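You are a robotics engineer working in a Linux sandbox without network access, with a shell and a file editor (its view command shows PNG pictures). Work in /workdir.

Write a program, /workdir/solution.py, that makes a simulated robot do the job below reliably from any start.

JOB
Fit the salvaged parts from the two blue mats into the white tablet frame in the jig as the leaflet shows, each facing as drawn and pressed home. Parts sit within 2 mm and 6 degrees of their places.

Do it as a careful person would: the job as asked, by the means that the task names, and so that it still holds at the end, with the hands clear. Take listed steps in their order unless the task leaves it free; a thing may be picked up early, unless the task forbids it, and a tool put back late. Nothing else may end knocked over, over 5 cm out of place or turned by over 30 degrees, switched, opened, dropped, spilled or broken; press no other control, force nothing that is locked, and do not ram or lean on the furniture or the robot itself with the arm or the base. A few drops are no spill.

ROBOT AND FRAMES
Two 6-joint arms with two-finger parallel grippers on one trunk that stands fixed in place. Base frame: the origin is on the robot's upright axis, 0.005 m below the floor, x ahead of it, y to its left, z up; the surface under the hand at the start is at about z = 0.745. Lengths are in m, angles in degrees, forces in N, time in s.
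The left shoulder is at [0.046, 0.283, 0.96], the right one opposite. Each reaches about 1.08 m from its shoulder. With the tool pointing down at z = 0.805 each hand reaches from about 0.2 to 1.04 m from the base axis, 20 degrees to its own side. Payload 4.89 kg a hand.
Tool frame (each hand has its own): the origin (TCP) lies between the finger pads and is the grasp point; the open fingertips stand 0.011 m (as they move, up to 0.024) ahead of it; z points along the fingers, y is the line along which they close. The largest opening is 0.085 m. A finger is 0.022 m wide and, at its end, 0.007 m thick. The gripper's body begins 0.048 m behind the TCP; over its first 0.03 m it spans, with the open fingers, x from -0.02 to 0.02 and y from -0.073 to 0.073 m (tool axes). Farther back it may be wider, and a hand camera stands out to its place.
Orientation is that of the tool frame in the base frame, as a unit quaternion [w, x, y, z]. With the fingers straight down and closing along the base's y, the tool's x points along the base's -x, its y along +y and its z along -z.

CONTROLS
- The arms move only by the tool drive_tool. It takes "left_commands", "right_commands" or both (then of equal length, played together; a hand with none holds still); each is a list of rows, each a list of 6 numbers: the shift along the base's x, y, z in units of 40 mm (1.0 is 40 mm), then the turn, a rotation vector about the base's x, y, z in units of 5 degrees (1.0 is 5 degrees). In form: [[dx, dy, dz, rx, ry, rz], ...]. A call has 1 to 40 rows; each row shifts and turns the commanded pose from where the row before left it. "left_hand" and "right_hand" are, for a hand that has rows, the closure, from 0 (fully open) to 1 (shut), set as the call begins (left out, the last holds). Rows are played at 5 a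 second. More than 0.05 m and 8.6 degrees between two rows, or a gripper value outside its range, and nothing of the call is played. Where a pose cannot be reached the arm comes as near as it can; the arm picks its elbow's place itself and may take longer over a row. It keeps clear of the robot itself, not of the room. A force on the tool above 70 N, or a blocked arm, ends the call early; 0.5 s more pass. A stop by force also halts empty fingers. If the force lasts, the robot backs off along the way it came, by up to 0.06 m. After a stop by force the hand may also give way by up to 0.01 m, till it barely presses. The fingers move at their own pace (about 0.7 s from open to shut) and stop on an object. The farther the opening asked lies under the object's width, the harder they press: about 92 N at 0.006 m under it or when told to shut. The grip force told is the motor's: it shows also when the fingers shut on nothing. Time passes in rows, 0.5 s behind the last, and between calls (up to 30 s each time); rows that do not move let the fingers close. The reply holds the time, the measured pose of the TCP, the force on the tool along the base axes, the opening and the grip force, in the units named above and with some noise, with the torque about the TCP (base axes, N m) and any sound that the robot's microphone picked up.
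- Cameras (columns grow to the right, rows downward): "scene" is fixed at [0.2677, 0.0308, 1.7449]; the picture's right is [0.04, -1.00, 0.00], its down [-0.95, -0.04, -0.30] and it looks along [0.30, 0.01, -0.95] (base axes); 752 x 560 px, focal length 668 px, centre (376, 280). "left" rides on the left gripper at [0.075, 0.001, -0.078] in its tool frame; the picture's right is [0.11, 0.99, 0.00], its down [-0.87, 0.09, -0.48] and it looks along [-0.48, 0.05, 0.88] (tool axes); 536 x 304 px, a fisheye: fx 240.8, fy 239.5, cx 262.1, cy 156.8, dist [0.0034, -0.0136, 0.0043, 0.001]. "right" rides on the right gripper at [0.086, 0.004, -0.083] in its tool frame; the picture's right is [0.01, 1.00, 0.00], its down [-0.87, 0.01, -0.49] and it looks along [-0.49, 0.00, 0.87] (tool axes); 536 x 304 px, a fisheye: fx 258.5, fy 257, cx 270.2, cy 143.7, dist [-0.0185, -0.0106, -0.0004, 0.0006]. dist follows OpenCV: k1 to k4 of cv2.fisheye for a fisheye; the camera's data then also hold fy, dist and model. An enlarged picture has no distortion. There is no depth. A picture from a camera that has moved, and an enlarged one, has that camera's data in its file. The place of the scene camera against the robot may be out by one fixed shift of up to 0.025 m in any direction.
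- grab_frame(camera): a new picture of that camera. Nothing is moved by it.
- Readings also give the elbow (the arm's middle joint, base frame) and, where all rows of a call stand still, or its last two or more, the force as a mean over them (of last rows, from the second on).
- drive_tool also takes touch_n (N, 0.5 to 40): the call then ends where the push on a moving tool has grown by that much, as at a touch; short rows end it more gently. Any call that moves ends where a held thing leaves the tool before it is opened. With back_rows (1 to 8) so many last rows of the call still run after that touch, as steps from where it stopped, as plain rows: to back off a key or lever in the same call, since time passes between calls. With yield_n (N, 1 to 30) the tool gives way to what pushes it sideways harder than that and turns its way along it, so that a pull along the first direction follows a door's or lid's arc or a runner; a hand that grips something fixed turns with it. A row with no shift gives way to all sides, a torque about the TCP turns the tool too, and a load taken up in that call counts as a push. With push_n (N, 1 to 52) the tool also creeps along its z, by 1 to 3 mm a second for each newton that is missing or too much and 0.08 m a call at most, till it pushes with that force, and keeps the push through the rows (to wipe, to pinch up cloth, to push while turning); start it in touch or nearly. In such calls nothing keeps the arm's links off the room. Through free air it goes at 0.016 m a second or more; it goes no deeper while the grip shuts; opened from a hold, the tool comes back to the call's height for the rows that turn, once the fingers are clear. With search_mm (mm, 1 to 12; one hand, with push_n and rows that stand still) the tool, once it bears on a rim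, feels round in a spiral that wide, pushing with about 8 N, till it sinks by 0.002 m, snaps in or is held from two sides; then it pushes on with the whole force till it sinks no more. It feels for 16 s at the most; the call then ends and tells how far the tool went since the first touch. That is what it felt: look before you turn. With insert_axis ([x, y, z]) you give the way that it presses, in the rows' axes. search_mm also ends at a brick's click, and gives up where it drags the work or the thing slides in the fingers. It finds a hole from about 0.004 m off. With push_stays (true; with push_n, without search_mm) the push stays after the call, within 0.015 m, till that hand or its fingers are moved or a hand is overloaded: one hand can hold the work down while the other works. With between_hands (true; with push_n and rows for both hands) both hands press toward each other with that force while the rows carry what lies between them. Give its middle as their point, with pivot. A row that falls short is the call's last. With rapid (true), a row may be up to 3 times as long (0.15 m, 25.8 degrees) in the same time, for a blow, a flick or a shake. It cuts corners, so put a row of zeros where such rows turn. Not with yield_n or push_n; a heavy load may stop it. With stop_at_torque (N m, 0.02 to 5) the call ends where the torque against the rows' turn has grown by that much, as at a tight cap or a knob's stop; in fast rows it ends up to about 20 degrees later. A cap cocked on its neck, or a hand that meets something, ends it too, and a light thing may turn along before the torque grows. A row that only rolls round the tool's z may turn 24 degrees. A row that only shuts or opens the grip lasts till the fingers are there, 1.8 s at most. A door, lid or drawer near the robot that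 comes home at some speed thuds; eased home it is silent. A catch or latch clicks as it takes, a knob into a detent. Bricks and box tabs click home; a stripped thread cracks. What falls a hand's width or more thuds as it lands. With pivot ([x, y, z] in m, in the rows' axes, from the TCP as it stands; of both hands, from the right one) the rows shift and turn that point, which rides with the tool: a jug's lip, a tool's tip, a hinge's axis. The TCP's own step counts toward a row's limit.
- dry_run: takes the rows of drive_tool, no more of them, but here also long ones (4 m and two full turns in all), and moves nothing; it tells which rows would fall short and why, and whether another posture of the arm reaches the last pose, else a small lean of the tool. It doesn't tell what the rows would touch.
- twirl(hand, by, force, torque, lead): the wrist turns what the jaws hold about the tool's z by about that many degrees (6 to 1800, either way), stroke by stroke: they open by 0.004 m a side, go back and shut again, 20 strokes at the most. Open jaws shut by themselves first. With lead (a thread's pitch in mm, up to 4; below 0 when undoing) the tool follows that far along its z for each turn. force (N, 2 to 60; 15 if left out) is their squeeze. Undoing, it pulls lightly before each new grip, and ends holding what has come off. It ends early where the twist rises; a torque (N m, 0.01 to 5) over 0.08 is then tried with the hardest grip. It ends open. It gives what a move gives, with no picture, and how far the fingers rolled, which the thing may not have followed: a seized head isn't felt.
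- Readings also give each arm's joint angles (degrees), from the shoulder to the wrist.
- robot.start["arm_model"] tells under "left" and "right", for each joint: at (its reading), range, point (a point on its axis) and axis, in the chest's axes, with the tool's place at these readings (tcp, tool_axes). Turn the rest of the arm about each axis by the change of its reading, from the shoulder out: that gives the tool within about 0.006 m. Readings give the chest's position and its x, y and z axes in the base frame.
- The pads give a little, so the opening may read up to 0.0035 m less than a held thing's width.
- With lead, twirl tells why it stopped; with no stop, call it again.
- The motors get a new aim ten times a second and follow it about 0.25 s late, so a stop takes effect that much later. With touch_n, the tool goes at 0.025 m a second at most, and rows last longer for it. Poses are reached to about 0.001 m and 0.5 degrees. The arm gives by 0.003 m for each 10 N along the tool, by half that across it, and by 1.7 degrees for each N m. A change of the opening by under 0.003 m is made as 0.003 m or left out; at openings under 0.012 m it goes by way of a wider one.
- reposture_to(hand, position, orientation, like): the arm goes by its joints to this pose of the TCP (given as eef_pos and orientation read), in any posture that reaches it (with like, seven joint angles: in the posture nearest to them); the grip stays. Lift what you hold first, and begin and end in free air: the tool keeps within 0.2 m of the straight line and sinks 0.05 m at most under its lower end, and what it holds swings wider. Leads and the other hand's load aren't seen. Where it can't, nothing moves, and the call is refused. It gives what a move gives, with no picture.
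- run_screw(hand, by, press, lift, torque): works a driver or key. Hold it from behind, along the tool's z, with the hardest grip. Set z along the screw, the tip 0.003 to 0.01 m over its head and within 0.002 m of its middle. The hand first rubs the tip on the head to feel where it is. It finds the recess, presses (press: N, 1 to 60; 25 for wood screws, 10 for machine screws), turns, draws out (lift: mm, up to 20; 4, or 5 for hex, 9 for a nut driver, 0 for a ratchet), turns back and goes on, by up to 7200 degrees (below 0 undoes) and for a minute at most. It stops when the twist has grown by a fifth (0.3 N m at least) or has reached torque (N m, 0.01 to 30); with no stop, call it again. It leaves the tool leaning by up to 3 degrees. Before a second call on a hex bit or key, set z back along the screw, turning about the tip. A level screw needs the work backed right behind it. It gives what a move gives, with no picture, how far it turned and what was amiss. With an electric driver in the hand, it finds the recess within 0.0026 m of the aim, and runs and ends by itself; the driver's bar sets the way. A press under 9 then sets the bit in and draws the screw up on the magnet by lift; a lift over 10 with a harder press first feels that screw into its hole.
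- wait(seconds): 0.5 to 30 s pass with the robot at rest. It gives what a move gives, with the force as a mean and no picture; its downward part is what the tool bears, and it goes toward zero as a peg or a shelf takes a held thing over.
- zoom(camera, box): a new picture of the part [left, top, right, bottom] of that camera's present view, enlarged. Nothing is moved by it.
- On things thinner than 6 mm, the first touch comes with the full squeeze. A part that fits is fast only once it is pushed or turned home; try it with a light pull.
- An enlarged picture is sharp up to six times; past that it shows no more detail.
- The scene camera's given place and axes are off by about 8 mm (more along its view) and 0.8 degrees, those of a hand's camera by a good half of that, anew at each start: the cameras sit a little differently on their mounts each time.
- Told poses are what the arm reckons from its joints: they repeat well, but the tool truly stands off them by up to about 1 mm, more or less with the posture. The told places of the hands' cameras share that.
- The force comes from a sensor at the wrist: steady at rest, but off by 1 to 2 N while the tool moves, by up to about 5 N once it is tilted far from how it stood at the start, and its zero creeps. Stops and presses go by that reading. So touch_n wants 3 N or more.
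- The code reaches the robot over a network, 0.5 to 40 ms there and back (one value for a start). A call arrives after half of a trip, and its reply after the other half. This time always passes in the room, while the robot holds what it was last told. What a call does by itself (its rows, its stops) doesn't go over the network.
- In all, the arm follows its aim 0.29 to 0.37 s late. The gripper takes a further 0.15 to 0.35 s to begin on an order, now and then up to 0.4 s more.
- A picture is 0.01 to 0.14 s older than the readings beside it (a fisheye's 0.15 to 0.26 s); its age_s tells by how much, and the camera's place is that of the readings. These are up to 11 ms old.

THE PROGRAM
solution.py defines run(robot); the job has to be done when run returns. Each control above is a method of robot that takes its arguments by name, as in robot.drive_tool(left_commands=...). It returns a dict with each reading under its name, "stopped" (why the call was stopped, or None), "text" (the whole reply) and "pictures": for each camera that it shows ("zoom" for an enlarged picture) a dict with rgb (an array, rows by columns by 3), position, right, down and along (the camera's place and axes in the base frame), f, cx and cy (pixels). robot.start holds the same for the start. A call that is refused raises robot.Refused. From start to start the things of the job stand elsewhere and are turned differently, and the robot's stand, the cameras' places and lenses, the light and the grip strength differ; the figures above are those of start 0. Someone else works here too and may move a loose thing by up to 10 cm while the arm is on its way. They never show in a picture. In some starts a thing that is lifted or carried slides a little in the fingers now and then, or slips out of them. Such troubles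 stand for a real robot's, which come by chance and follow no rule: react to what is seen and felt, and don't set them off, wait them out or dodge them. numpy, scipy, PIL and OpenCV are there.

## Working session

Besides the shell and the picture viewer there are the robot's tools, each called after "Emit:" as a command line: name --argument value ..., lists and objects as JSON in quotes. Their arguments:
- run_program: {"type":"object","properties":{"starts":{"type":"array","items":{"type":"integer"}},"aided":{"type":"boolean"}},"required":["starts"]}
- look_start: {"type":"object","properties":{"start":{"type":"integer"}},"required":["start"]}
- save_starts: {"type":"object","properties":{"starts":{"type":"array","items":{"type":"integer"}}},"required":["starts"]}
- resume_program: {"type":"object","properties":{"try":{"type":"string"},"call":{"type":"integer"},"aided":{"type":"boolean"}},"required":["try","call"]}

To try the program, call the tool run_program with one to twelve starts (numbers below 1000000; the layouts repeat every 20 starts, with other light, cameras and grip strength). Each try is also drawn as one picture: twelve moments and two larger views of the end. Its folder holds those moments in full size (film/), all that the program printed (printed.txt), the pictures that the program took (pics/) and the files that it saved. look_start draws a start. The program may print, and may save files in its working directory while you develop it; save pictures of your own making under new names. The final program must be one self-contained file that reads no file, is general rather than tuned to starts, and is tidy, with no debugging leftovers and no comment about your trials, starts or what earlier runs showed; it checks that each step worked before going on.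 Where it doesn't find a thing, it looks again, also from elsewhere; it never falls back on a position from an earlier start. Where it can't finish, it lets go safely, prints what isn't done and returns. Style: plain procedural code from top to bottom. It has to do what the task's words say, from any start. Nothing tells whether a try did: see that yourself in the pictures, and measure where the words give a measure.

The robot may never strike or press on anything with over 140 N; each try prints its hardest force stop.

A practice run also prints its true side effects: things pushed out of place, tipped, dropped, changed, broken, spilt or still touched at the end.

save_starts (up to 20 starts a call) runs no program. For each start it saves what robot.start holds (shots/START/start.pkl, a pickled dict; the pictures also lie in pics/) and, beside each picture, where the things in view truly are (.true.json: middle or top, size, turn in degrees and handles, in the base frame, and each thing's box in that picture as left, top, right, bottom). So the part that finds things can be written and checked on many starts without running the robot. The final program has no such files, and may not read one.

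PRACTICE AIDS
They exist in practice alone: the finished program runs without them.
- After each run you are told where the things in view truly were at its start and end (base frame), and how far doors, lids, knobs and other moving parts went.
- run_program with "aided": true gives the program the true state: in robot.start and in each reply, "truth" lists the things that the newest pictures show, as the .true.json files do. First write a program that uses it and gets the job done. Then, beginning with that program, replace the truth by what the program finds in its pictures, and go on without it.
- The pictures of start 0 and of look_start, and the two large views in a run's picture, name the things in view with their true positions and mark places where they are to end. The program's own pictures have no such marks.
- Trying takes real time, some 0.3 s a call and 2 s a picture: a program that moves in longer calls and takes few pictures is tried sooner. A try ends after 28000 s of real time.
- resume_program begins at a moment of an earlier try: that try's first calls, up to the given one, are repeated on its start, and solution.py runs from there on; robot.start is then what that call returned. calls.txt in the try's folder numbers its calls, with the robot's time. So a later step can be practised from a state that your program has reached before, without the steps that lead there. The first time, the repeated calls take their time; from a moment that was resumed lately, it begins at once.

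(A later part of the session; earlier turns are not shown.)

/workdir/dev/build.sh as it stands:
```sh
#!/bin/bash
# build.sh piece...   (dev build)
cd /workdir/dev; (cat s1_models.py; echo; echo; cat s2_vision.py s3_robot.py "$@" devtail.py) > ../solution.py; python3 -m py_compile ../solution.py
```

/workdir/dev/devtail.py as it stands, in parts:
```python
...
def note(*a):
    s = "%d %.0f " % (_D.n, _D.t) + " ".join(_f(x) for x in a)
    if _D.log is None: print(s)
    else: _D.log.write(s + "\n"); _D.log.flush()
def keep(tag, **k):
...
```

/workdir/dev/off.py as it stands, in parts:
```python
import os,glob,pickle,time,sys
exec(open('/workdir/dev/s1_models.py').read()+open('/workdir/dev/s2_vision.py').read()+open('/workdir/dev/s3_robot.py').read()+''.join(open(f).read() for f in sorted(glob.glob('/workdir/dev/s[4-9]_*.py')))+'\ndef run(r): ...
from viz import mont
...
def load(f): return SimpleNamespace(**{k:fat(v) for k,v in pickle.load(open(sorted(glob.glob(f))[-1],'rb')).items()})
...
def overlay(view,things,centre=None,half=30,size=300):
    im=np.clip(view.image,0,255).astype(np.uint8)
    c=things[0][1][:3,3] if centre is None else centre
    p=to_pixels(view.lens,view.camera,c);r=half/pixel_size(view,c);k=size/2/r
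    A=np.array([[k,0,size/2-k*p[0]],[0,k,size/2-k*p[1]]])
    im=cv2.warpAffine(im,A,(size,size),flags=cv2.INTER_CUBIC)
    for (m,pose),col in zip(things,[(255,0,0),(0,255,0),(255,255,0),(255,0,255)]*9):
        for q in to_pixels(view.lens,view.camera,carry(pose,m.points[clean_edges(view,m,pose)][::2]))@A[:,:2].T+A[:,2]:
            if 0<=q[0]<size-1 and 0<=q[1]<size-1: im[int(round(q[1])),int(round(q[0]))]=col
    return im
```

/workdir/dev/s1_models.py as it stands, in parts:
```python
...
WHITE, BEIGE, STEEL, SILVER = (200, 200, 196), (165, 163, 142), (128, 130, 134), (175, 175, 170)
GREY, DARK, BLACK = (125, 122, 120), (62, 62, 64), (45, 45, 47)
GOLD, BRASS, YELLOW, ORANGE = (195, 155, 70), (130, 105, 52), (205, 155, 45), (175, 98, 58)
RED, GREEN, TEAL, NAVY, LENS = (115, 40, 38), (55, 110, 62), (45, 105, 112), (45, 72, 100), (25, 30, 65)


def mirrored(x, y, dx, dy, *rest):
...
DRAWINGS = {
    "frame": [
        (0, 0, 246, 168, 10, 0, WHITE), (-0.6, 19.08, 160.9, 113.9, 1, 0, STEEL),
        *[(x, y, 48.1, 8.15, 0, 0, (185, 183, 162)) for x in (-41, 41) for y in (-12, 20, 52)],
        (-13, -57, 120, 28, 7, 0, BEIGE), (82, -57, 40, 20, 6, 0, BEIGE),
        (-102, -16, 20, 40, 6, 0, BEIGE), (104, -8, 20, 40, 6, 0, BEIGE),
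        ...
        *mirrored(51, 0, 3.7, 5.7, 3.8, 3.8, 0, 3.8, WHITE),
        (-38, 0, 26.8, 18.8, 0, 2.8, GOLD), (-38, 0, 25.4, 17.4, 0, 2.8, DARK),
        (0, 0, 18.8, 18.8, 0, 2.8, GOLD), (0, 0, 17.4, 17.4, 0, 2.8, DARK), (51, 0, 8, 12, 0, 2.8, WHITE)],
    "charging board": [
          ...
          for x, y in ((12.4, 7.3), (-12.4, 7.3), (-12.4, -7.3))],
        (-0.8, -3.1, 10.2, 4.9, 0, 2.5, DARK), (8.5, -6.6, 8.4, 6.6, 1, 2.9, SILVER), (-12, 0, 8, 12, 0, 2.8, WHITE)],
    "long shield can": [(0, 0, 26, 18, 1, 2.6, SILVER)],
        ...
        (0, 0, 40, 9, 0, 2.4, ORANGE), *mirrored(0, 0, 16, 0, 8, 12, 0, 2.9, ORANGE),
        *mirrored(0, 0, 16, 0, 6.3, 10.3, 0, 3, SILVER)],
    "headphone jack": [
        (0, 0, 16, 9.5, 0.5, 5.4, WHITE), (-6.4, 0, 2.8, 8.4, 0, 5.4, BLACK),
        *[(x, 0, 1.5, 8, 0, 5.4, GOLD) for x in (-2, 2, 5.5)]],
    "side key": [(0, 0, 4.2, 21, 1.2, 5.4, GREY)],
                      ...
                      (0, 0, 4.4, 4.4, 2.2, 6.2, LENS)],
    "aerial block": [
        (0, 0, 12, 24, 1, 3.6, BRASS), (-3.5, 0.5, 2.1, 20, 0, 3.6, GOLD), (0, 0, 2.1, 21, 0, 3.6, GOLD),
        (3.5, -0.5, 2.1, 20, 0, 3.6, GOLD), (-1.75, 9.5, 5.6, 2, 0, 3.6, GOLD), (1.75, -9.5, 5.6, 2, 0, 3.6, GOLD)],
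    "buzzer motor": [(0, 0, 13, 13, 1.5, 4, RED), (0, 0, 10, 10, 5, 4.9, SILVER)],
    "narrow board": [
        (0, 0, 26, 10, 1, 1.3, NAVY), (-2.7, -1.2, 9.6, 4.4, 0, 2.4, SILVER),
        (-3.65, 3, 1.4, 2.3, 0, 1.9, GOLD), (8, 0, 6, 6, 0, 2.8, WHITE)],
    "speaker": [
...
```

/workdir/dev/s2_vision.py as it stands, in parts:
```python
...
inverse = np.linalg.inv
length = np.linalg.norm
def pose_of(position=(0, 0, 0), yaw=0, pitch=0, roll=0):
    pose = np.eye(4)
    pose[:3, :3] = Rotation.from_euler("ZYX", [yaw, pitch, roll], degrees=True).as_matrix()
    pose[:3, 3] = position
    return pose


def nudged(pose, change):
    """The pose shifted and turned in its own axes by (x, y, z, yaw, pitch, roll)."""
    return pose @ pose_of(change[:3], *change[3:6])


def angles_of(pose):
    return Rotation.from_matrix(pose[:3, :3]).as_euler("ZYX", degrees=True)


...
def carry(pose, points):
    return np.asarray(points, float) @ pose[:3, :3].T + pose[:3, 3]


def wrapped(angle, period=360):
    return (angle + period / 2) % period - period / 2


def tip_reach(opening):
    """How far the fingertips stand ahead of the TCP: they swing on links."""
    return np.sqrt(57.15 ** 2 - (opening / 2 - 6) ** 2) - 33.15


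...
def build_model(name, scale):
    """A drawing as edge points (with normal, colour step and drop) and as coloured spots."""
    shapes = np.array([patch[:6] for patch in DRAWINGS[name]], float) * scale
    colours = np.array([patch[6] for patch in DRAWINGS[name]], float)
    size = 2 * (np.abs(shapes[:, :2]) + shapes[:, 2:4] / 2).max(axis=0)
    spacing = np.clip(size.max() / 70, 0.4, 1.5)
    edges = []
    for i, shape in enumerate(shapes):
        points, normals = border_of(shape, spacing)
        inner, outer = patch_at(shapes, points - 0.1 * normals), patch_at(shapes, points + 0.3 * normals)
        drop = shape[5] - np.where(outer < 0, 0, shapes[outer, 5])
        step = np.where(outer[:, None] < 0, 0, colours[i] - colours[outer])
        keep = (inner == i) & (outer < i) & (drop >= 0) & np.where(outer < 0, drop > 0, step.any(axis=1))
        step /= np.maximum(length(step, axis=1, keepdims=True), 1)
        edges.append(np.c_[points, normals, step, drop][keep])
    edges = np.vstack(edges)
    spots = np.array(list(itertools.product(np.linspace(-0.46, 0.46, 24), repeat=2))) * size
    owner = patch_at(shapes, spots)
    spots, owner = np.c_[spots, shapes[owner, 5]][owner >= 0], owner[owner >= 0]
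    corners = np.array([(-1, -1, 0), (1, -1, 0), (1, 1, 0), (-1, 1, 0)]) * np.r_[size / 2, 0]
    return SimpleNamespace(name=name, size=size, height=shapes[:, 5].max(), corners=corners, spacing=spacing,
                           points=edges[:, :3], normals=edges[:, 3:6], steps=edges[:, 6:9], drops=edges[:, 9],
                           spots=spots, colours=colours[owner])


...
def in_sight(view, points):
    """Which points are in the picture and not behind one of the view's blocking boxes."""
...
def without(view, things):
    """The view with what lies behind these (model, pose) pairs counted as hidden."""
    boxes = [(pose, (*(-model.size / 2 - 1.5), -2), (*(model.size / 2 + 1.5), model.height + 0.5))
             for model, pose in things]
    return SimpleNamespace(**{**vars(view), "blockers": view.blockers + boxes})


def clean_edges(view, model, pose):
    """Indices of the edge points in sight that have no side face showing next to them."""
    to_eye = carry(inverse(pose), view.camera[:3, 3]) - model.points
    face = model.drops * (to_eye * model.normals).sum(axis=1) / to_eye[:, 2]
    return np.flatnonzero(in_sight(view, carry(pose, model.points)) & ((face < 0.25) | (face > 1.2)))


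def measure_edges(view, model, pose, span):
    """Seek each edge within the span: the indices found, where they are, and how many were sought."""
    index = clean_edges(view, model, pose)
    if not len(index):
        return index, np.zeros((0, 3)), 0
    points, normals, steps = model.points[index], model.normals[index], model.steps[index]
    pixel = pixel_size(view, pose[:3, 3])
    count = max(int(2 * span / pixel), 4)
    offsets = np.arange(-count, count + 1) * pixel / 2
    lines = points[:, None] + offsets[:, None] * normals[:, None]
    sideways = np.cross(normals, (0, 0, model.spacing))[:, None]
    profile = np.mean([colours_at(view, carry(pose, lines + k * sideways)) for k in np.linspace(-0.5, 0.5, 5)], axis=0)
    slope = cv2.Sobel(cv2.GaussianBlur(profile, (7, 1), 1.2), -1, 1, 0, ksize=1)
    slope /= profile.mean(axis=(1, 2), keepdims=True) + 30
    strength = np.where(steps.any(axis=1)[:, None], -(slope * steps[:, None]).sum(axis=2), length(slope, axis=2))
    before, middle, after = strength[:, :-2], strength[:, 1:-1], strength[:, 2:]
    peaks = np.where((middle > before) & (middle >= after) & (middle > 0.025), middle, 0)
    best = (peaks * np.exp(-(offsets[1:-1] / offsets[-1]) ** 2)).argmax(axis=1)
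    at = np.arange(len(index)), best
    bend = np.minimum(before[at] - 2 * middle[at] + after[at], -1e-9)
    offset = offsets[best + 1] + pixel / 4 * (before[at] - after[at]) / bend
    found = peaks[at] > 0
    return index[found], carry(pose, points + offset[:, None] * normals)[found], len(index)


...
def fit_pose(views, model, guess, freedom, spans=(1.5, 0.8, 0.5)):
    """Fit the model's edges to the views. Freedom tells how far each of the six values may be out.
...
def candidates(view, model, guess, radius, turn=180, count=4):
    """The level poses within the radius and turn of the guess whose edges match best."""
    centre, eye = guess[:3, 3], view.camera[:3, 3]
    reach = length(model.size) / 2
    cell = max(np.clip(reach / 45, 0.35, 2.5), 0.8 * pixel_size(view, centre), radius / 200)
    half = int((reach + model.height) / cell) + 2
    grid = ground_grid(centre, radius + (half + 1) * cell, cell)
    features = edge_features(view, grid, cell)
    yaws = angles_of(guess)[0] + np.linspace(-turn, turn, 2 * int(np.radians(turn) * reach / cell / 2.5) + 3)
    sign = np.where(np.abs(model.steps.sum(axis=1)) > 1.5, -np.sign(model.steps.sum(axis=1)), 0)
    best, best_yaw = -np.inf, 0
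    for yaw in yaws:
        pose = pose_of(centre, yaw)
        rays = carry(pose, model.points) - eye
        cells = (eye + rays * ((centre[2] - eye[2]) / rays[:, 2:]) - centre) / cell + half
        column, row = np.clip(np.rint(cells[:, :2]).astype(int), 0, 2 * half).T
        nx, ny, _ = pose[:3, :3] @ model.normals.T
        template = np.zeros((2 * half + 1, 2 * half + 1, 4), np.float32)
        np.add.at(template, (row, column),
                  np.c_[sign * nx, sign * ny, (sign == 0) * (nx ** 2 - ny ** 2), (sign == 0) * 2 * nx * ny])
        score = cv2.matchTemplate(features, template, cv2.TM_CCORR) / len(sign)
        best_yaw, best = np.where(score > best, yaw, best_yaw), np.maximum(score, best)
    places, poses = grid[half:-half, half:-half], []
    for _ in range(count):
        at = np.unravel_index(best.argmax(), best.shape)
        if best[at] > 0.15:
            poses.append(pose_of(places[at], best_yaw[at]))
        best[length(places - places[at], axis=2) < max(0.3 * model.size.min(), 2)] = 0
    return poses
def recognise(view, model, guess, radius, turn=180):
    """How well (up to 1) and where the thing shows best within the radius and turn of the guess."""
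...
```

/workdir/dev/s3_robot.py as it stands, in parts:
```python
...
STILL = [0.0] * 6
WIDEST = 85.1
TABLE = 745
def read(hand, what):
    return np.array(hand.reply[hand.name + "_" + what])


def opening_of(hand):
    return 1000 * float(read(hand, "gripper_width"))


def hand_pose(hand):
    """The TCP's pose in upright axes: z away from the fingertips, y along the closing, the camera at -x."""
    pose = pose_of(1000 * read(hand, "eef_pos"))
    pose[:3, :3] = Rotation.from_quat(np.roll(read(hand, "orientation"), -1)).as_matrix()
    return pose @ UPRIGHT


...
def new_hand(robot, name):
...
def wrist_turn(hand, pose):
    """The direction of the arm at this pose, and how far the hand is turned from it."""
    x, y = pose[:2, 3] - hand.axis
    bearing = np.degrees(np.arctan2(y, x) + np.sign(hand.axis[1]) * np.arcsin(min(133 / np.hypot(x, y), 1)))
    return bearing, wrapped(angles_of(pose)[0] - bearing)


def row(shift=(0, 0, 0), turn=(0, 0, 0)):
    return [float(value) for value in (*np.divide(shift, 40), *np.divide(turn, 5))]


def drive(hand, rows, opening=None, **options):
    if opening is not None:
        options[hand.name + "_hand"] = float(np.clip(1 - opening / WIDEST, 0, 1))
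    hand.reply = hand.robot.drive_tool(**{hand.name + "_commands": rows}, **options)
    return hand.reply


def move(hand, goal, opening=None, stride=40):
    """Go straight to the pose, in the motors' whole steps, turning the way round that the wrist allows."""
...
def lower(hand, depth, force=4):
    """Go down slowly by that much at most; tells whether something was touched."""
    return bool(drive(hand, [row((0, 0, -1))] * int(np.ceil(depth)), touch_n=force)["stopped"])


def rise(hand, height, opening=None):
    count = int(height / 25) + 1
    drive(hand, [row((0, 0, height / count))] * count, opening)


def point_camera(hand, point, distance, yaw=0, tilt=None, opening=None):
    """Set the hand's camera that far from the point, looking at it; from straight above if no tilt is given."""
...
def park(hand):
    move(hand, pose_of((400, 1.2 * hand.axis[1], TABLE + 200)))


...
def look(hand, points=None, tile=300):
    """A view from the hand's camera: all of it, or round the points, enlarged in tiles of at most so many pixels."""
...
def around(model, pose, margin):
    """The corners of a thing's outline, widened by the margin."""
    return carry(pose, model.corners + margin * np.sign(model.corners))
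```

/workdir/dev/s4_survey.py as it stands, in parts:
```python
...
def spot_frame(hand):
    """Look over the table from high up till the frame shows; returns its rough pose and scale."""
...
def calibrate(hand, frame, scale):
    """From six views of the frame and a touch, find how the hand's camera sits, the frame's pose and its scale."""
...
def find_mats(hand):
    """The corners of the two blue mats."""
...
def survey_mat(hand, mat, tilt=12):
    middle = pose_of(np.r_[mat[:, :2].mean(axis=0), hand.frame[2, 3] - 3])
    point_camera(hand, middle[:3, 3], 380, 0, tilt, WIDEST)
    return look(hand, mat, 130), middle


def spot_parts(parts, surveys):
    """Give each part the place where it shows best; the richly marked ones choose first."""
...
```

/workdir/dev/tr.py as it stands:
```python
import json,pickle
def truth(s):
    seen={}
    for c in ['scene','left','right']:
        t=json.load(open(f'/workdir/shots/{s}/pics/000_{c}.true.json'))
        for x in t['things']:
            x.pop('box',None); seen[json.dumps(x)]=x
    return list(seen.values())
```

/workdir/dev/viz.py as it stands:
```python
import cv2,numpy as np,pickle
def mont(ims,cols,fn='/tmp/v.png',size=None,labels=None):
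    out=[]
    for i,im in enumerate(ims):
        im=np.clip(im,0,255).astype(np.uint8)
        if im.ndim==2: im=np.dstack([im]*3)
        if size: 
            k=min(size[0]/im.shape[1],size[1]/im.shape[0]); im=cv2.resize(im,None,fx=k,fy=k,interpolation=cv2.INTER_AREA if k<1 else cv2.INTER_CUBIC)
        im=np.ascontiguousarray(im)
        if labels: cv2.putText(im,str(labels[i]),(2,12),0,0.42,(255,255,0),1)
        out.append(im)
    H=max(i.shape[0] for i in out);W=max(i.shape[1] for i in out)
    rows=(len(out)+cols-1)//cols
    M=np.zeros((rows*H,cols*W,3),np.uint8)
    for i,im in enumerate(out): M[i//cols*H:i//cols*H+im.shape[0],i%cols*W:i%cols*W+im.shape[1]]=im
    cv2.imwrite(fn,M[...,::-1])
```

View /tmp/v.png

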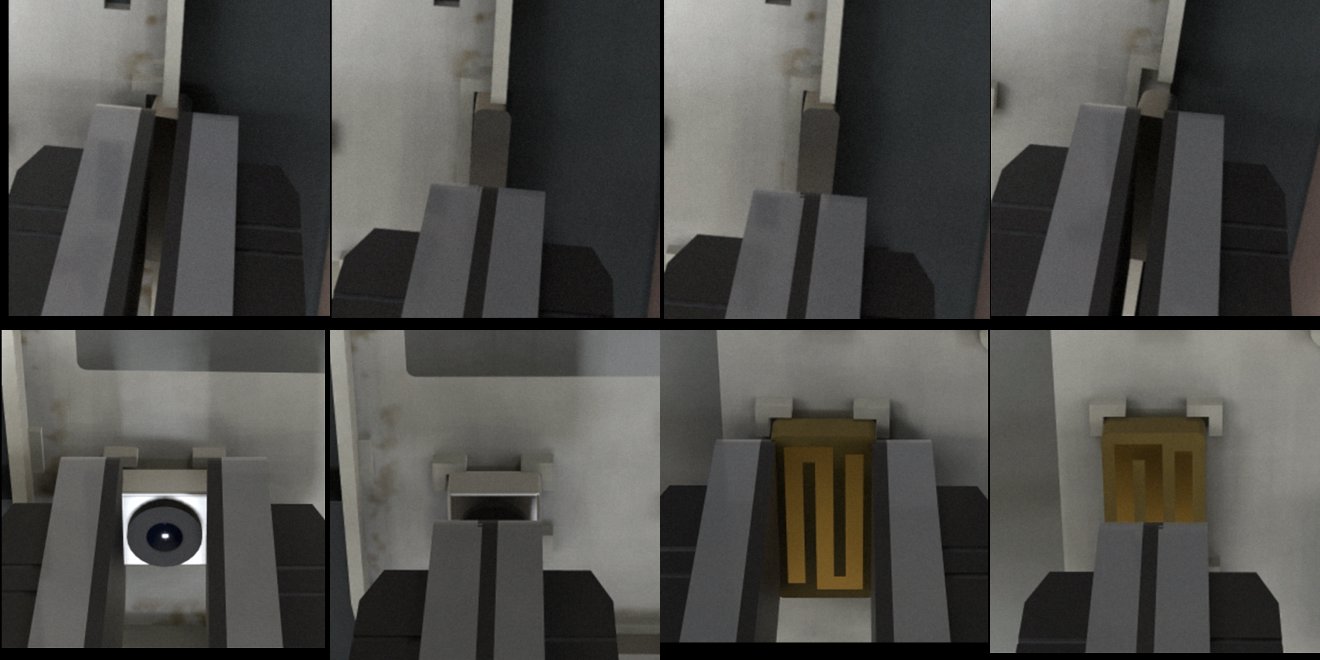

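```bash
cd /workdir/dev; cp s1_models.py /tmp/s1_old.py; cp s2_vision.py /tmp/s2_old.py; cat > t7.py <<'E'
exec(open('off.py').read())
from collections import defaultdict
R=defaultdict(list)
for s in (21,25,28,32):
    for f in sorted(glob.glob(f'../runs/012_start{s}/k*views_*')):
        d=load(f);n=f.split('views_')[1][:-4].replace('_',' ')
        m=build_model(n,d.scale)
        q,p=recognise(d.views[2],m,d.pose,12,180)
        p,sh=fit_pose(d.views,m,p,(3,3,3,5,3,3),(2,1.2,0.8,0.5))
        a,sa=fit_pose(d.views[:2],m,nudged(p,(0.8,-0.7,1,2,0,0)),(3,3,3,5,5,5),(2,1.2,0.8,0.5))
        b,sb=fit_pose(d.views[2:],m,nudged(p,(-0.8,0.7,-1,-2,0,0)),(3,3,3,5,5,5),(2,1.2,0.8,0.5))
        g=carry(inverse(a)@b,m.corners)-m.corners
        R[n].append('q%.2f %.2f/%.2f %.1f %.1f'%(q,sa,sb,np.abs(g[:,:2]).max(),np.abs(g[:,2]).max()))
for n in R: print('%-18s'%n,' | '.join(R[n]))
E
python3 t7.py
python3 - <<'E'
import re
s=open('s1_models.py').read()
s=s.replace("(8.5, -6.6, 8.4, 6.6, 1, 2.9, SILVER)","(8.5, -6.6, 8.4, 6.6, 1, 2.5, SILVER)")
s=s.replace("(0, 0, 26, 10, 1, 1.3, NAVY)","(0, 0, 26, 10, 1, 1.5, NAVY)").replace("(8, 0, 6, 6, 0, 2.8, WHITE)","(8, 0, 6, 6, 0, 2.65, WHITE)")
s=s.replace("(0, 0, 13, 13, 1.5, 4, RED), (0, 0, 10, 10, 5, 4.9, SILVER)","(0, 0, 13, 13, 1.5, 3.6, RED), (0, 0, 10, 10, 5, 5.25, SILVER)")
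s=s.replace("""(0, 0, 16, 9.5, 0.5, 5.4, WHITE), (-6.4, 0, 2.8, 8.4, 0, 5.4, BLACK),
        *[(x, 0, 1.5, 8, 0, 5.4, GOLD)""","""(0, 0, 16, 9.5, 0.5, 5.25, WHITE), (-6.4, 0, 2.8, 8.4, 0, 5.3, BLACK),
        *[(x, 0, 1.5, 8, 0, 5.3, GOLD)""")
s=s.replace("6.3, 10.3, 0, 3, SILVER","6.1, 10.1, 0, 3, SILVER").replace("25.4, 17.4","25.2, 17.2").replace("17.4, 17.4","17.2, 17.2")
open('s1_models.py','w').write(s)
s=open('s2_vision.py').read()
s=s.replace("radius / 200","radius / 300")
s=s.replace("""        step /= np.maximum(length(step, axis=1, keepdims=True), 1)
""","""        step /= np.maximum(length(step, axis=1, keepdims=True), 1)
        step[shiny[i] | shiny[outer]] = 0
""").replace("""    size = 2 * (np.abs""","""    shiny = np.array([patch[6] in SHINY for patch in DRAWINGS[name]])
    size = 2 * (np.abs""")
open('s2_vision.py','w').write(s)
s=open('s1_models.py').read()
s=s.replace("(25, 30, 65)\n","(25, 30, 65)\nSHINY = (SILVER, GOLD)\n")
open('s1_models.py','w').write(s)
E
echo; python3 t7.py
```

```text
charging board     q0.90 0.96/0.94 0.3 0.1 | q0.87 0.83/0.93 0.7 0.1 | q0.86 0.98/0.94 0.3 0.7 | q0.79 0.91/0.95 0.3 0.6
main board         q0.90 0.99/0.99 0.1 0.5 | q0.89 0.86/0.99 0.7 0.5 | q0.88 0.90/0.97 0.5 1.4 | q0.89 0.94/0.96 1.5 0.7
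square shield can  q0.96 0.80/1.00 0.3 0.3 | q0.88 1.00/0.99 0.6 1.6 | q0.97 1.00/1.00 0.2 0.4 | q0.97 1.00/0.88 0.2 0.4
long shield can    q0.97 0.96/0.88 0.7 0.8 | q0.95 0.92/0.76 0.0 0.7 | q0.96 1.00/1.00 0.2 1.1 | q0.98 1.00/1.00 0.2 0.4
flex link          q0.92 0.84/0.98 0.8 0.4 | q0.89 0.98/0.95 0.5 0.9 | q0.82 0.80/0.97 0.3 1.9 | q0.76 0.96/0.97 0.2 0.6
headphone jack     q0.96 0.83/1.00 0.3 0.9 | q0.95 0.96/0.99 0.3 0.2 | q0.94 0.99/0.98 0.2 0.1 | q0.96 0.98/1.00 0.3 0.4
side key           q0.97 1.00/1.00 0.4 1.1 | q0.97 0.97/1.00 0.5 0.2 | q0.99 1.00/1.00 0.5 1.6 | q0.99 0.97/0.53 0.2 1.6
camera module      q0.94 0.66/0.88 0.8 2.0 | q0.81 0.90/0.87 0.5 0.5 | q0.94 0.80/0.86 0.4 1.9 | q0.96 0.92/0.95 0.2 0.4
aerial block       q0.86 0.59/0.88 0.9 1.5 | q0.32 0.20/0.83 4.9 2.5 | q0.94 0.86/0.63 0.9 4.3 | q0.89 0.76/0.75 0.7 2.9
buzzer motor       q0.95 0.69/0.72 0.4 1.1 | q0.95 0.68/0.91 0.5 1.2 | q0.90 0.85/0.93 0.6 1.2 | q0.89 0.72/0.81 0.3 1.3
narrow board       q0.89 0.78/0.80 1.1 1.3 | q0.92 0.93/0.98 0.2 1.0 | q0.86 0.99/0.96 0.2 0.9 | q0.88 0.83/0.84 0.3 0.7
speaker            q0.98 0.72/1.00 0.7 0.3 | q0.98 0.84/1.00 0.6 0.3 | q0.97 1.00/0.96 0.1 0.5 | q0.98 0.66/0.85 0.5 3.9
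battery            q0.94 0.97/1.00 0.2 0.5 | q0.92 0.76/1.00 0.2 0.4 | q0.94 1.00/1.00 0.2 0.6 | q0.93 0.66/1.00 1.4 1.4

charging board     q0.91 0.98/0.94 0.3 0.1 | q0.83 0.87/0.92 0.7 0.3 | q0.84 0.98/0.94 0.3 0.8 | q0.79 0.94/0.95 0.3 0.3
main board         q0.90 0.99/1.00 0.1 0.4 | q0.90 0.89/1.00 0.7 0.7 | q0.89 0.90/0.96 0.5 1.4 | q0.90 0.94/0.98 1.5 0.8
square shield can  q0.96 0.80/1.00 0.3 0.3 | q0.88 1.00/0.99 0.6 1.6 | q0.97 1.00/1.00 0.2 0.4 | q0.97 1.00/0.88 0.2 0.4
long shield can    q0.97 0.96/0.88 0.7 0.8 | q0.95 0.92/0.76 0.0 0.7 | q0.96 1.00/1.00 0.2 1.1 | q0.98 1.00/1.00 0.2 0.4
flex link          q0.93 0.96/0.98 0.8 0.5 | q0.80 1.00/0.97 0.5 0.9 | q0.75 0.77/0.97 0.2 0.4 | q0.74 1.00/0.93 0.2 0.3
headphone jack     q0.96 0.72/1.00 1.6 1.7 | q0.95 0.97/0.62 2.7 2.7 | q0.94 0.99/0.98 0.2 0.1 | q0.96 0.98/0.77 0.9 2.3
side key           q0.97 1.00/1.00 0.4 1.1 | q0.97 0.97/1.00 0.5 0.2 | q0.99 1.00/1.00 0.5 1.6 | q0.99 0.97/0.53 0.2 1.6
camera module      q0.94 0.67/0.89 0.6 1.4 | q0.80 0.90/0.87 0.4 0.4 | q0.94 0.80/0.86 0.2 1.8 | q0.96 0.93/0.95 0.2 0.4
aerial block       q0.92 0.73/0.91 0.9 1.5 | q0.95 0.71/0.99 0.4 2.4 | q0.94 0.97/0.76 0.3 1.0 | q0.89 0.96/0.75 0.7 2.8
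buzzer motor       q0.94 0.70/0.74 0.5 0.5 | q0.94 0.78/1.00 0.3 1.1 | q0.90 1.00/1.00 0.7 0.6 | q0.85 0.77/0.90 0.4 1.1
narrow board       q0.87 0.81/0.79 1.0 1.0 | q0.92 0.94/0.98 0.2 0.7 | q0.86 0.99/0.96 0.3 0.8 | q0.87 0.84/0.91 0.4 0.5
speaker            q0.98 0.72/1.00 0.7 0.3 | q0.98 0.84/1.00 0.6 0.3 | q0.97 1.00/0.96 0.1 0.5 | q0.98 0.66/0.85 0.5 3.9
battery            q0.94 0.97/1.00 0.2 0.5 | q0.92 0.76/1.00 0.2 0.4 | q0.94 1.00/1.00 0.2 0.6 | q0.93 0.66/1.00 1.4 1.4
```

```bash
cd /workdir/dev; python3 - <<'E'
s=open('s1_models.py').read()
s=s.replace("SHINY = (SILVER, GOLD)\n","CREAM, GILT = (185, 183, 162), (190, 150, 70)\nSHINY = (SILVER, GILT)\n").replace("0, 0, (185, 183, 162))","0, 0, CREAM)")
a=s.index('"aerial block"');b=s.index('"buzzer')
s=s[:a]+s[a:b].replace("GOLD","GILT")+s[b:]
open('s1_models.py','w').write(s)
s=open('s2_vision.py').read()
s=s.replace("""    edges = np.vstack(edges)
""","""    feet = edges[0] * (1, 1, 0, 1, 1, 1, 0, 0, 0, -1)
    edges = np.vstack(edges + [feet])
""")
a=s.index("def clean_edges");b=s.index("    if not len(index):")
s=s[:a]+'''def clean_edges(view, model, pose):
    """The edge points that show clearly, and the room round each up to the other edge of its side face."""
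    to_eye = carry(inverse(pose), view.camera[:3, 3]) - model.points
    face = np.abs(model.drops) * (to_eye * model.normals).sum(axis=1) / to_eye[:, 2]
    clear = (face > 1) | (face < 0.25) & (model.drops >= 0)
    index = np.flatnonzero(in_sight(view, carry(pose, model.points)) & clear)
    return index, np.where(face > 1, face / 2, np.inf)[index]


def measure_edges(view, model, pose, span):
    """Seek each edge within the span: the indices found, where they are, and how many were sought."""
    index, room = clean_edges(view, model, pose)
'''+s[b:]
s=s.replace("""    best = (peaks * np.exp(-(offsets[1:-1] / offsets[-1]) ** 2)).argmax(axis=1)
""","""    away = offsets[1:-1] / np.minimum(room, offsets[-1])[:, None]
    peaks *= np.exp(-away ** 2) * (np.abs(away) < 1)
    best = peaks.argmax(axis=1)
""")
s=s.replace("""        np.add.at(template, (row, column),
                  np.c_[sign * nx, sign * ny, (sign == 0) * (nx ** 2 - ny ** 2), (sign == 0) * 2 * nx * ny])
        score = cv2.matchTemplate(features, template, cv2.TM_CCORR) / len(sign)""","""        wanted = np.c_[sign * nx, sign * ny, (sign == 0) * (nx ** 2 - ny ** 2), (sign == 0) * 2 * nx * ny]
        np.add.at(template, (row[upper], column[upper]), wanted[upper])
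        score = cv2.matchTemplate(features, template, cv2.TM_CCORR) / upper.sum()""")
s=s.replace("    best, best_yaw = -np.inf, 0\n","    best, best_yaw, upper = -np.inf, 0, model.drops >= 0\n")
open('s2_vision.py','w').write(s)
s=open('off.py').read()
s=s.replace("clean_edges(view,m,pose)]","clean_edges(view,m,pose)[0]]")
open('off.py','w').write(s)
E
python3 t7.py
```

```text
charging board     q0.91 0.99/0.96 0.3 0.2 | q0.83 0.85/0.93 0.7 0.4 | q0.84 0.97/0.95 0.3 0.8 | q0.79 0.93/0.95 0.3 0.3
main board         q0.90 0.99/0.99 0.1 0.4 | q0.89 0.87/0.99 0.7 0.7 | q0.89 0.90/0.95 0.5 1.4 | q0.89 0.93/0.98 1.5 0.9
square shield can  q0.96 0.71/0.96 0.5 3.4 | q0.88 0.99/0.90 0.2 1.8 | q0.97 1.00/0.87 0.3 2.1 | q0.97 0.86/0.93 0.3 0.8
long shield can    q0.97 0.83/0.89 0.6 0.9 | q0.95 0.87/0.78 0.7 0.8 | q0.96 1.00/0.87 0.4 3.4 | q0.98 1.00/0.99 0.2 0.3
flex link          q0.93 0.96/0.91 1.4 1.8 | q0.80 1.00/0.92 0.3 1.3 | q0.75 0.77/0.97 0.2 0.4 | q0.74 1.00/0.93 0.2 0.3
headphone jack     q0.96 0.87/1.00 0.3 1.0 | q0.95 0.99/0.99 0.3 0.2 | q0.94 1.00/0.98 0.2 0.1 | q0.96 0.99/1.00 0.4 0.4
side key           q0.97 1.00/1.00 0.4 1.1 | q0.97 0.97/1.00 0.2 0.2 | q0.99 0.98/1.00 0.5 1.7 | q0.99 0.96/0.54 0.2 1.6
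camera module      q0.94 0.69/0.89 0.1 1.8 | q0.80 0.91/0.89 0.5 0.3 | q0.94 0.80/0.88 0.2 1.3 | q0.96 0.91/0.92 0.2 0.5
aerial block       q0.93 0.69/0.91 1.0 1.6 | q0.94 0.63/0.99 0.8 3.6 | q0.95 0.97/0.68 0.8 4.1 | q0.89 0.95/0.71 0.7 3.0
buzzer motor       q0.94 0.62/0.69 0.5 0.8 | q0.94 0.68/0.92 0.3 1.1 | q0.90 0.84/0.92 0.8 0.9 | q0.85 0.77/0.85 0.5 1.0
narrow board       q0.87 0.81/0.79 1.0 1.0 | q0.92 0.94/0.98 0.2 0.8 | q0.86 0.99/0.96 0.3 0.8 | q0.87 0.83/0.91 0.4 0.5
speaker            q0.98 0.74/1.00 0.7 0.3 | q0.98 0.86/1.00 0.4 0.3 | q0.97 1.00/0.97 0.1 0.5 | q0.98 0.67/0.86 0.6 4.6
battery            q0.94 0.93/1.00 0.2 0.6 | q0.92 0.77/1.00 0.2 0.4 | q0.94 1.00/1.00 0.2 0.6 | q0.93 0.66/1.00 1.4 1.4
```

```bash
cd /workdir/dev; cat > t6.py <<'E'
exec(open('off.py').read())
ims=[];lab=[]
for s,n,h in ((21,'square shield can',17),(28,'aerial block',18),(32,'speaker',28),(21,'buzzer motor',13)):
    d=load(f'../runs/012_start{s}/k*views_{n[:5]}*');m=build_model(n,d.scale)
    q,p=recognise(d.views[2],m,d.pose,12,180)
    p,sh=fit_pose(d.views,m,p,(3,3,3,5,3,3),(2,1.2,0.8,0.5))
    a,sa=fit_pose(d.views[:2],m,nudged(p,(0.8,-0.7,1,2,0,0)),(3,3,3,5,5,5),(2,1.2,0.8,0.5))
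    b,sb=fit_pose(d.views[2:],m,nudged(p,(-0.8,0.7,-1,-2,0,0)),(3,3,3,5,5,5),(2,1.2,0.8,0.5))
    note(n,p,a,b)
    for v,x in zip(d.views,(a,a,b,b)): ims.append(overlay(v,[(m,x)],None,h,320))
mont(ims,4)
E
python3 t6.py
```

```text
0 0 square shield can <746.56 -68.29 753.88 | 27.06 0.69 0.05> <746.75 -68.47 753.97 | 27.03 0.56 4.48> <746.81 -67.93 752.63 | 27.00 -7.91 -0.16>
0 0 aerial block <689.44 -458.22 744.27 | 84.59 -0.40 -0.19> <689.34 -458.22 744.38 | 84.65 0.13 -0.29> <689.49 -457.51 741.21 | 84.65 -8.55 -0.54>
0 0 speaker <380.79 278.46 742.99 | 70.49 -0.02 -0.09> <381.00 278.34 740.10 | 70.14 3.86 2.13> <381.31 278.05 743.29 | 70.62 0.17 0.16>
0 0 buzzer motor <605.96 -119.37 753.33 | 9.57 0.58 -2.26> <606.29 -119.65 753.92 | 10.68 0.16 5.11> <605.76 -119.55 753.66 | 10.50 0.28 0.76>
```

View /tmp/v.png

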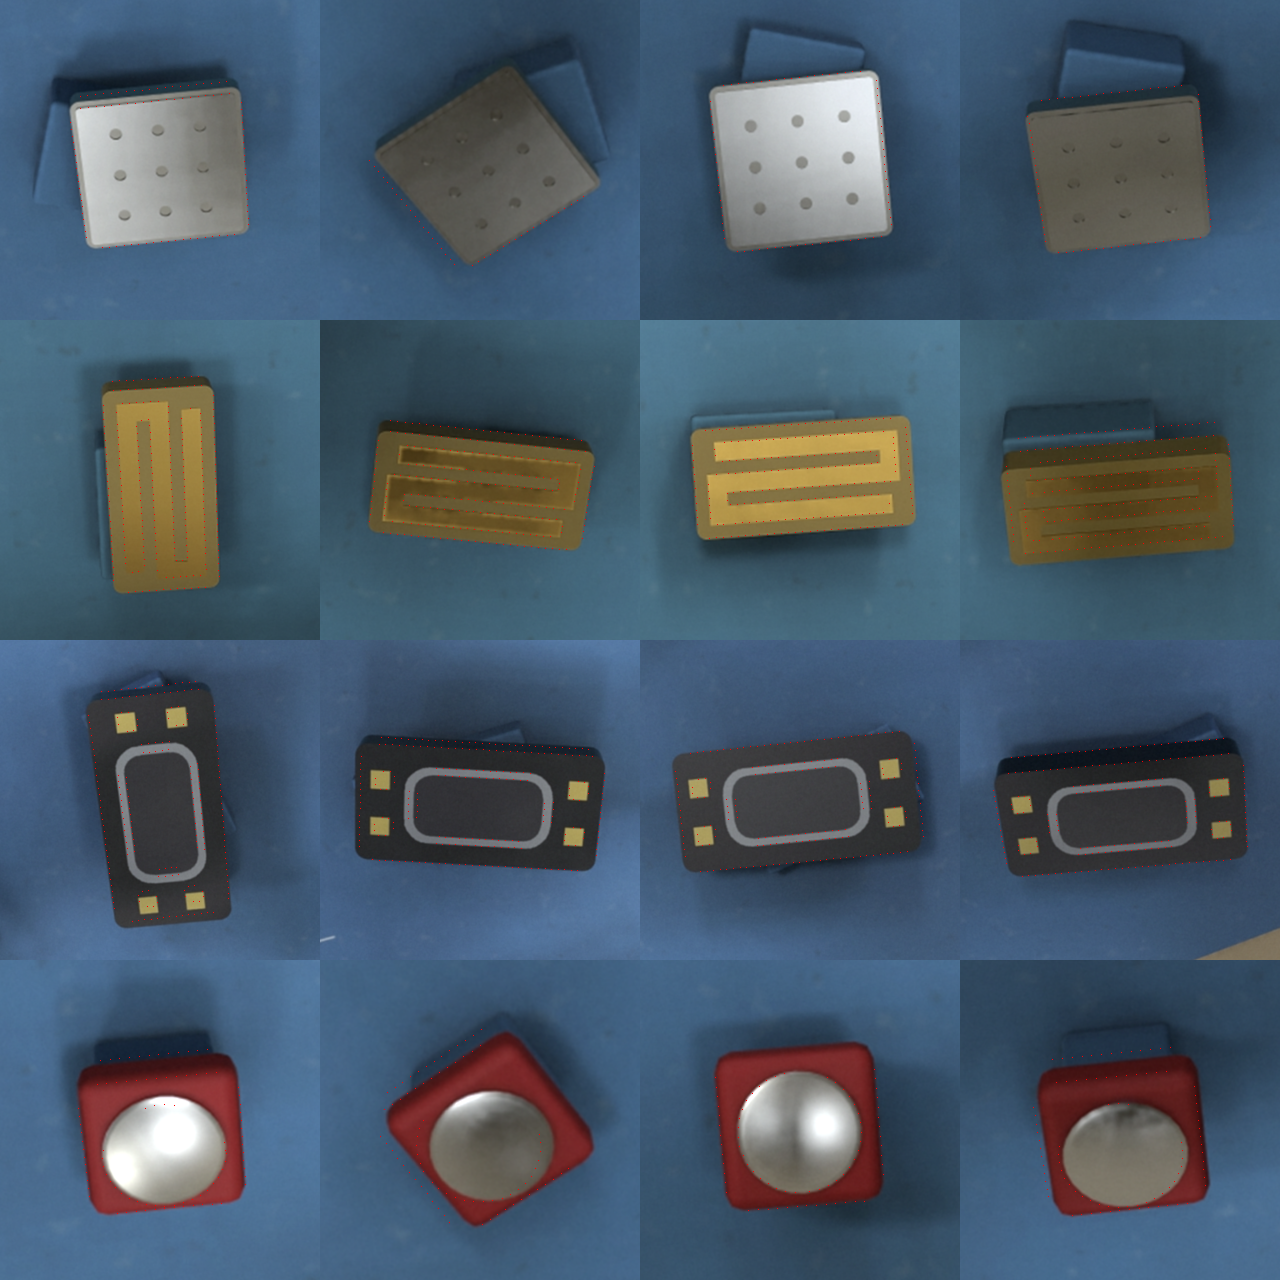

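```bash
cd /workdir/dev; cat > x4.py <<'E'

# name, seat, hand turn on the part, turn after which it looks the same, grip offset, grip depth
STEPS = [
    ("charging board", (82, -57, 0), 90, 360, 0, 4.0), ("main board", (-13, -57, 0), 0, 360, -52, 4.6),
    ("square shield can", (-13, -57, 2.8), 0, 90, 0, 3.8), ("long shield can", (-51, -57, 2.8), 90, 180, 0, 3.9),
    ("flex link", (54, -57, 2.8), 90, 180, 0, 5.0),
    ("headphone jack", (-103, -61, 0), 0, 360, 0, 3.7), ("side key", (-121, 44.6, 0), 90, 180, 0, 4.0),
    ("camera module", (-99, 66, 0), 0, 90, 0, 4.2), ("aerial block", (-93, 30, 0), 0, 180, 0, 3.9),
    ("buzzer motor", (104, 38, 0), 0, 90, 0, 4.2), ("narrow board", (96, 68, 0), 90, 360, 0, 3.9),
    ("speaker", (-102, -16, 0), 0, 180, 0, 3.9), ("speaker", (104, -8, 0), 0, 180, 0, 3.9),
    ("battery", (-41, 20, 0), 90, 360, 0, 3.7), ("battery", (41, 20, 0), 90, 360, 0, 3.7)]

def truth_of(hand, part):
    out = []
    for t in (hand.robot.grab_frame(camera=hand.name).get("truth") or []):
        if "centre" in t and part.name.split()[-1] in t["name"] and length(np.array(t["centre"]) * 1000 - part.pose[:3, 3]) < 12: out.append((t["centre"], t.get("yaw"), t.get("tilt"), t.get("foot_top_z")))
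    return out

def choose(hands, part):
    options = []
    for hand, flip, same in itertools.product(hands, (0, 180), range(0, 360, part.period)):
        pose, grip = nudged(part.pose, (0, 0, 0, same)), nudged(part.grip, (0, 0, 0, flip))
        ends = [pose @ grip, hand.frame @ part.seat @ grip]
        reach = max(length(e[:2, 3] - hand.axis) for e in ends)
        cost = reach / 100 + sum(1000 * (abs(wrist_turn(hand, e)[1]) > 168) for e in ends) + 2 * max(0, -ends[0][0, 0]) + max(0, -ends[1][0, 0]) * (4 if part.seat[1, 3] > 40 else 1)
        options.append((cost, hand, pose, grip))
    return min(options, key=lambda o: o[0])[1:]

def level(pose, height=0):
    return pose_of(pose[:3, 3] + (0, 0, height), angles_of(pose)[0])

def crossing(eyes, points):
    rays = [(p - e) / length(p - e) for e, p in zip(eyes, points)]
    across = [np.eye(3) - np.outer(r, r) for r in rays]
    return np.linalg.solve(sum(across), sum(a @ p for a, p in zip(across, points)))

def triangulate(views, poses, model):
    top = (0, 0, model.points[model.drops >= 0, 2].mean())
    pose = poses[0].copy()
    pose[:3, 3] += crossing([v.camera[:3, 3] for v in views], [carry(p, top) for p in poses]) - carry(pose, top)
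    return pose

def tips(hand):
    return carry(hand_pose(hand), (0, 0, -tip_reach(opening_of(hand))))

def see_frame(hand, job, hidden):
    wide = without(look(hand, around(job.model, hand.frame, 0), 600), hidden + [(p.model, hand.frame @ p.seat) for p in job.parts if p.done])
    frame, share = fit_pose([wide], job.model, hand.frame, (3, 3, 1, 1, 0.4, 0.4), (4, 2, 1.2, 0.8))
    note("frame", share, inverse(hand.frame) @ frame)
    if share > 0.6: hand.frame = frame
    return wide

def inspect(hand, job, part, tag):
    model, views, poses, wides, frames = part.model, [], [], [], []
    for yaw, tilt in ((0, 20), (45, 0), (-45, 0)):
        point_camera(hand, (hand.frame @ part.seat)[:3, 3], 175, yaw, tilt, WIDEST)
        wides.append(see_frame(hand, job, [(model, hand.frame @ part.seat)]))
        frames.append(hand.frame)
        seat = hand.frame @ part.seat
        view = look(hand, around(model, seat, 12), 600)
        view.camera = inverse(seat) @ view.camera
        view.blockers = [(inverse(seat) @ p, a, b) for p, a, b in view.blockers]
        q, pose = recognise(view, model, np.eye(4), 4, 8)
        views.append(view); poses.append(pose)
        note("  view", q, pose)
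    rel = triangulate(views, poses, model)
    part.pose = hand.frame @ part.seat @ rel
    note(tag, rel, "pairs z", [triangulate([views[i], views[j]], [poses[i], poses[j]], model)[2, 3] for i, j in ((0, 1), (0, 2), (1, 2))], truth_of(hand, part))
    keep(tag + " " + part.name, views=views, wides=wides, frames=frames, poses=poses, scale=job.scale, seat=part.seat)
    return rel

def pick(hand, job, part, grip):
    model = part.model
    width = abs(grip[:2, 1] @ model.size)
    point_camera(hand, part.pose[:3, 3], 175, angles_of(part.pose @ grip)[0], 20, WIDEST)
    first = look(hand, around(model, part.pose, 15), 600)
    q1, p1 = recognise(first, model, level(part.pose), 10, 15)
    move(hand, level(p1 @ pose_of(yaw=angles_of(grip)[0]), 40))
    second = look(hand, around(model, p1, 15), 600)
    q2, p2 = recognise(second, model, level(p1), 5, 4)
    pose = level(triangulate([first, second], [p1, p2], model))
    note("seen", q1, q2, pose, "moved", inverse(level(part.pose)) @ pose)
    keep("pick " + part.name, views=[first, second], pose=pose, scale=job.scale)
    if min(q1, q2) < 0.45: return None
    top = pose[2, 3] + model.height
    if part.name != "side key":
        move(hand, level(pose @ pose_of(yaw=angles_of(grip)[0]), model.height + tip_reach(0) + 5), 0)
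        drive(hand, [STILL], 0)
        lower(hand, 10)
        note("touched", tips(hand)[2] - top)
        top = tips(hand)[2]
        rise(hand, 7)
    pose[2, 3] = top - model.height
    goal = level(pose @ grip, model.height - part.depth + tip_reach(width))
    move(hand, level(goal, 10), min(width + 12, WIDEST))
    for deeper in (0, 1):
        move(hand, level(goal, -deeper), stride=6)
        z = hand_pose(hand)[2, 3]
        drive(hand, [STILL], width - 3)
        held = inverse(hand_pose(hand)) @ pose
        note("grip", opening_of(hand) - width, read(hand, "grasp_force"), "depth", top - z + tip_reach(width), "rose", hand_pose(hand)[2, 3] - z, read(hand, "force"), held)
        if read(hand, "grasp_force") > 8: break
        drive(hand, [STILL], min(width + 12, WIDEST))
    drive(hand, [row((0, 0, 3))] * 2 + [row((0, 0, 10))] * 2)
    if read(hand, "grasp_force") < 5: return None
    return pose_of((held[0, 3], 0, held[2, 3]), -angles_of(grip)[0])

STAR = [(0, 0), (1, 0), (-1, 0), (0, 0), (0, 1), (0, -1), (1, 1), (-1, -1), (-1, 1), (1, -1), (2, 0), (0, 0), (-2, 0), (0, 0), (0, 2), (0, 0), (0, -2), (0, 0)]

def set_down(hand, job, part, held):
    model = part.model
    width = opening_of(hand)
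    seat = hand.frame @ part.seat
    move(hand, nudged(seat, (0, 0, 24)) @ inverse(held), stride=30)
    see_frame(hand, job, [(model, hand_pose(hand) @ held)])
    move(hand, nudged(hand.frame @ part.seat, (0, 0, 8)) @ inverse(held), stride=10)
    pose = hand_pose(hand) @ held
    wide = see_frame(hand, job, [(model, pose)])
    near = look(hand, around(model, pose, 12), 600)
    free = np.abs(held[:2, :2].T) @ (2, 0.5)
    pose2, share = fit_pose([near], model, pose, (*free, 0.1, 0.5, 0.3, 0.3))
    note("hover", share, inverse(pose) @ pose2, "grip", read(hand, "grasp_force"))
    keep("hover " + part.name, views=[wide, near], pose=pose2, guess=pose, frame=hand.frame, scale=job.scale, tool=hand_pose(hand))
    if share > 0.5 and part.name != "side key": held = inverse(hand_pose(hand)) @ pose2
    seat = hand.frame @ part.seat
    move(hand, nudged(seat, (0, 0, 7)) @ inverse(held))
    lower(hand, 12, 4)
    note("landed", inverse(seat) @ hand_pose(hand) @ held, "tips", carry(inverse(seat), tips(hand))[2])
    if model.height > 4.6 * job.scale:
        drive(hand, [STILL] * 2 + [row((*s, 0)) for s in np.diff(STAR, axis=0)], push_n=4)
        note("stirred", inverse(seat) @ hand_pose(hand) @ held, "tips", carry(inverse(seat), tips(hand))[2])
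    drive(hand, [STILL], width + 4)
    rise(hand, 24)

def fit_part(hands, job, part):
    if part.pose is None: return
    hand, part.pose, grip = choose(hands, part)
    for other in hands:
        if other is not hand and hand_pose(other)[2, 3] < TABLE + 190: park(other)
    note("=====", part.name, hand.name, angles_of(part.pose @ grip)[0], angles_of(hand.frame @ grip)[0])
    held = pick(hand, job, part, grip)
    if held is None:
        note("NO GRIP"); rise(hand, 40); return
    set_down(hand, job, part, held)
    model = part.model
    for attempt in range(3):
        rel = inspect(hand, job, part, "rubbed" if attempt else "released")
        seat = hand.frame @ part.seat
        yaw = wrapped(angles_of(seat)[0] + (90 if model.size[1] > model.size[0] else 0), 180)
        move(hand, pose_of(carry(seat @ rel, (0, 0, tip_reach(0) + model.height + 7)), yaw), 0)
        drive(hand, [STILL], 0)
        lower(hand, 14)
        h = lambda: "%.2f %s" % (carry(inverse(seat), tips(hand))[2] - model.height, "SNAP" * ("heard" in hand.reply["text"]))
        note("top", h())
        if rel[2, 3] < 0.5 and np.abs(rel[:2, 3]).max() < 0.9 or attempt == 2 or part.name == "side key": break
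        force = 4 + 4 * attempt
        drive(hand, [STILL] * 3, push_n=force)
        note("  bear", h())
        shift = np.rint(seat[:3, :3] @ -rel[:3, 3]) * (1, 1, 0)
        turn = np.rint(-2 * angles_of(rel)[0]) / 2
        drive(hand, [row(shift / 2, (0, 0, turn / 2))] * 2 + [STILL], push_n=force)
        note("  dragged", shift, turn, h())
        drive(hand, [row((*s, 0)) for s in np.diff(STAR, axis=0)], push_n=force)
        note("  stirred", h())
        rise(hand, 20)
    for force in (8, 16, 30, 50):
        drive(hand, [STILL] * 5, push_n=force)
        note("  press", force, h())
        if "heard" in hand.reply["text"]: break
    rise(hand, 40)
    inspect(hand, job, part, "pressed")
    part.done = True

def run(robot):
    left, right = hands = [new_hand(robot, n) for n in ("left", "right")]
    park(right)
    frame, scale = spot_frame(left)
    scale = calibrate(left, frame, scale)
    mats = sorted(find_mats(left), key=lambda m: -m[:, 1].mean())
    surveys = [survey_mat(left, mats[0])]
    park(left)
    scale = (scale + calibrate(right, left.frame, scale)) / 2
    surveys.append(survey_mat(right, mats[1]))
    park(right)
    parts = [SimpleNamespace(name=name, model=build_model(name, scale), seat=pose_of(np.multiply(seat, scale)), grip=pose_of((aside * scale, 0, 0), turn), period=period, depth=depth, pose=None, done=False)
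             for name, seat, turn, period, aside, depth in STEPS]
    job = SimpleNamespace(parts=parts, scale=scale, model=build_model("frame", scale))
    spot_parts(parts, surveys)
    for part in parts:
        try: fit_part(hands, job, part)
        except RuntimeError as e:
            note("ERR", e)
            for hand in hands: rise(hand, 40)
    for hand in hands: park(hand)
E
./build.sh s4_survey.py x4.py
```

```text
(no output)
```

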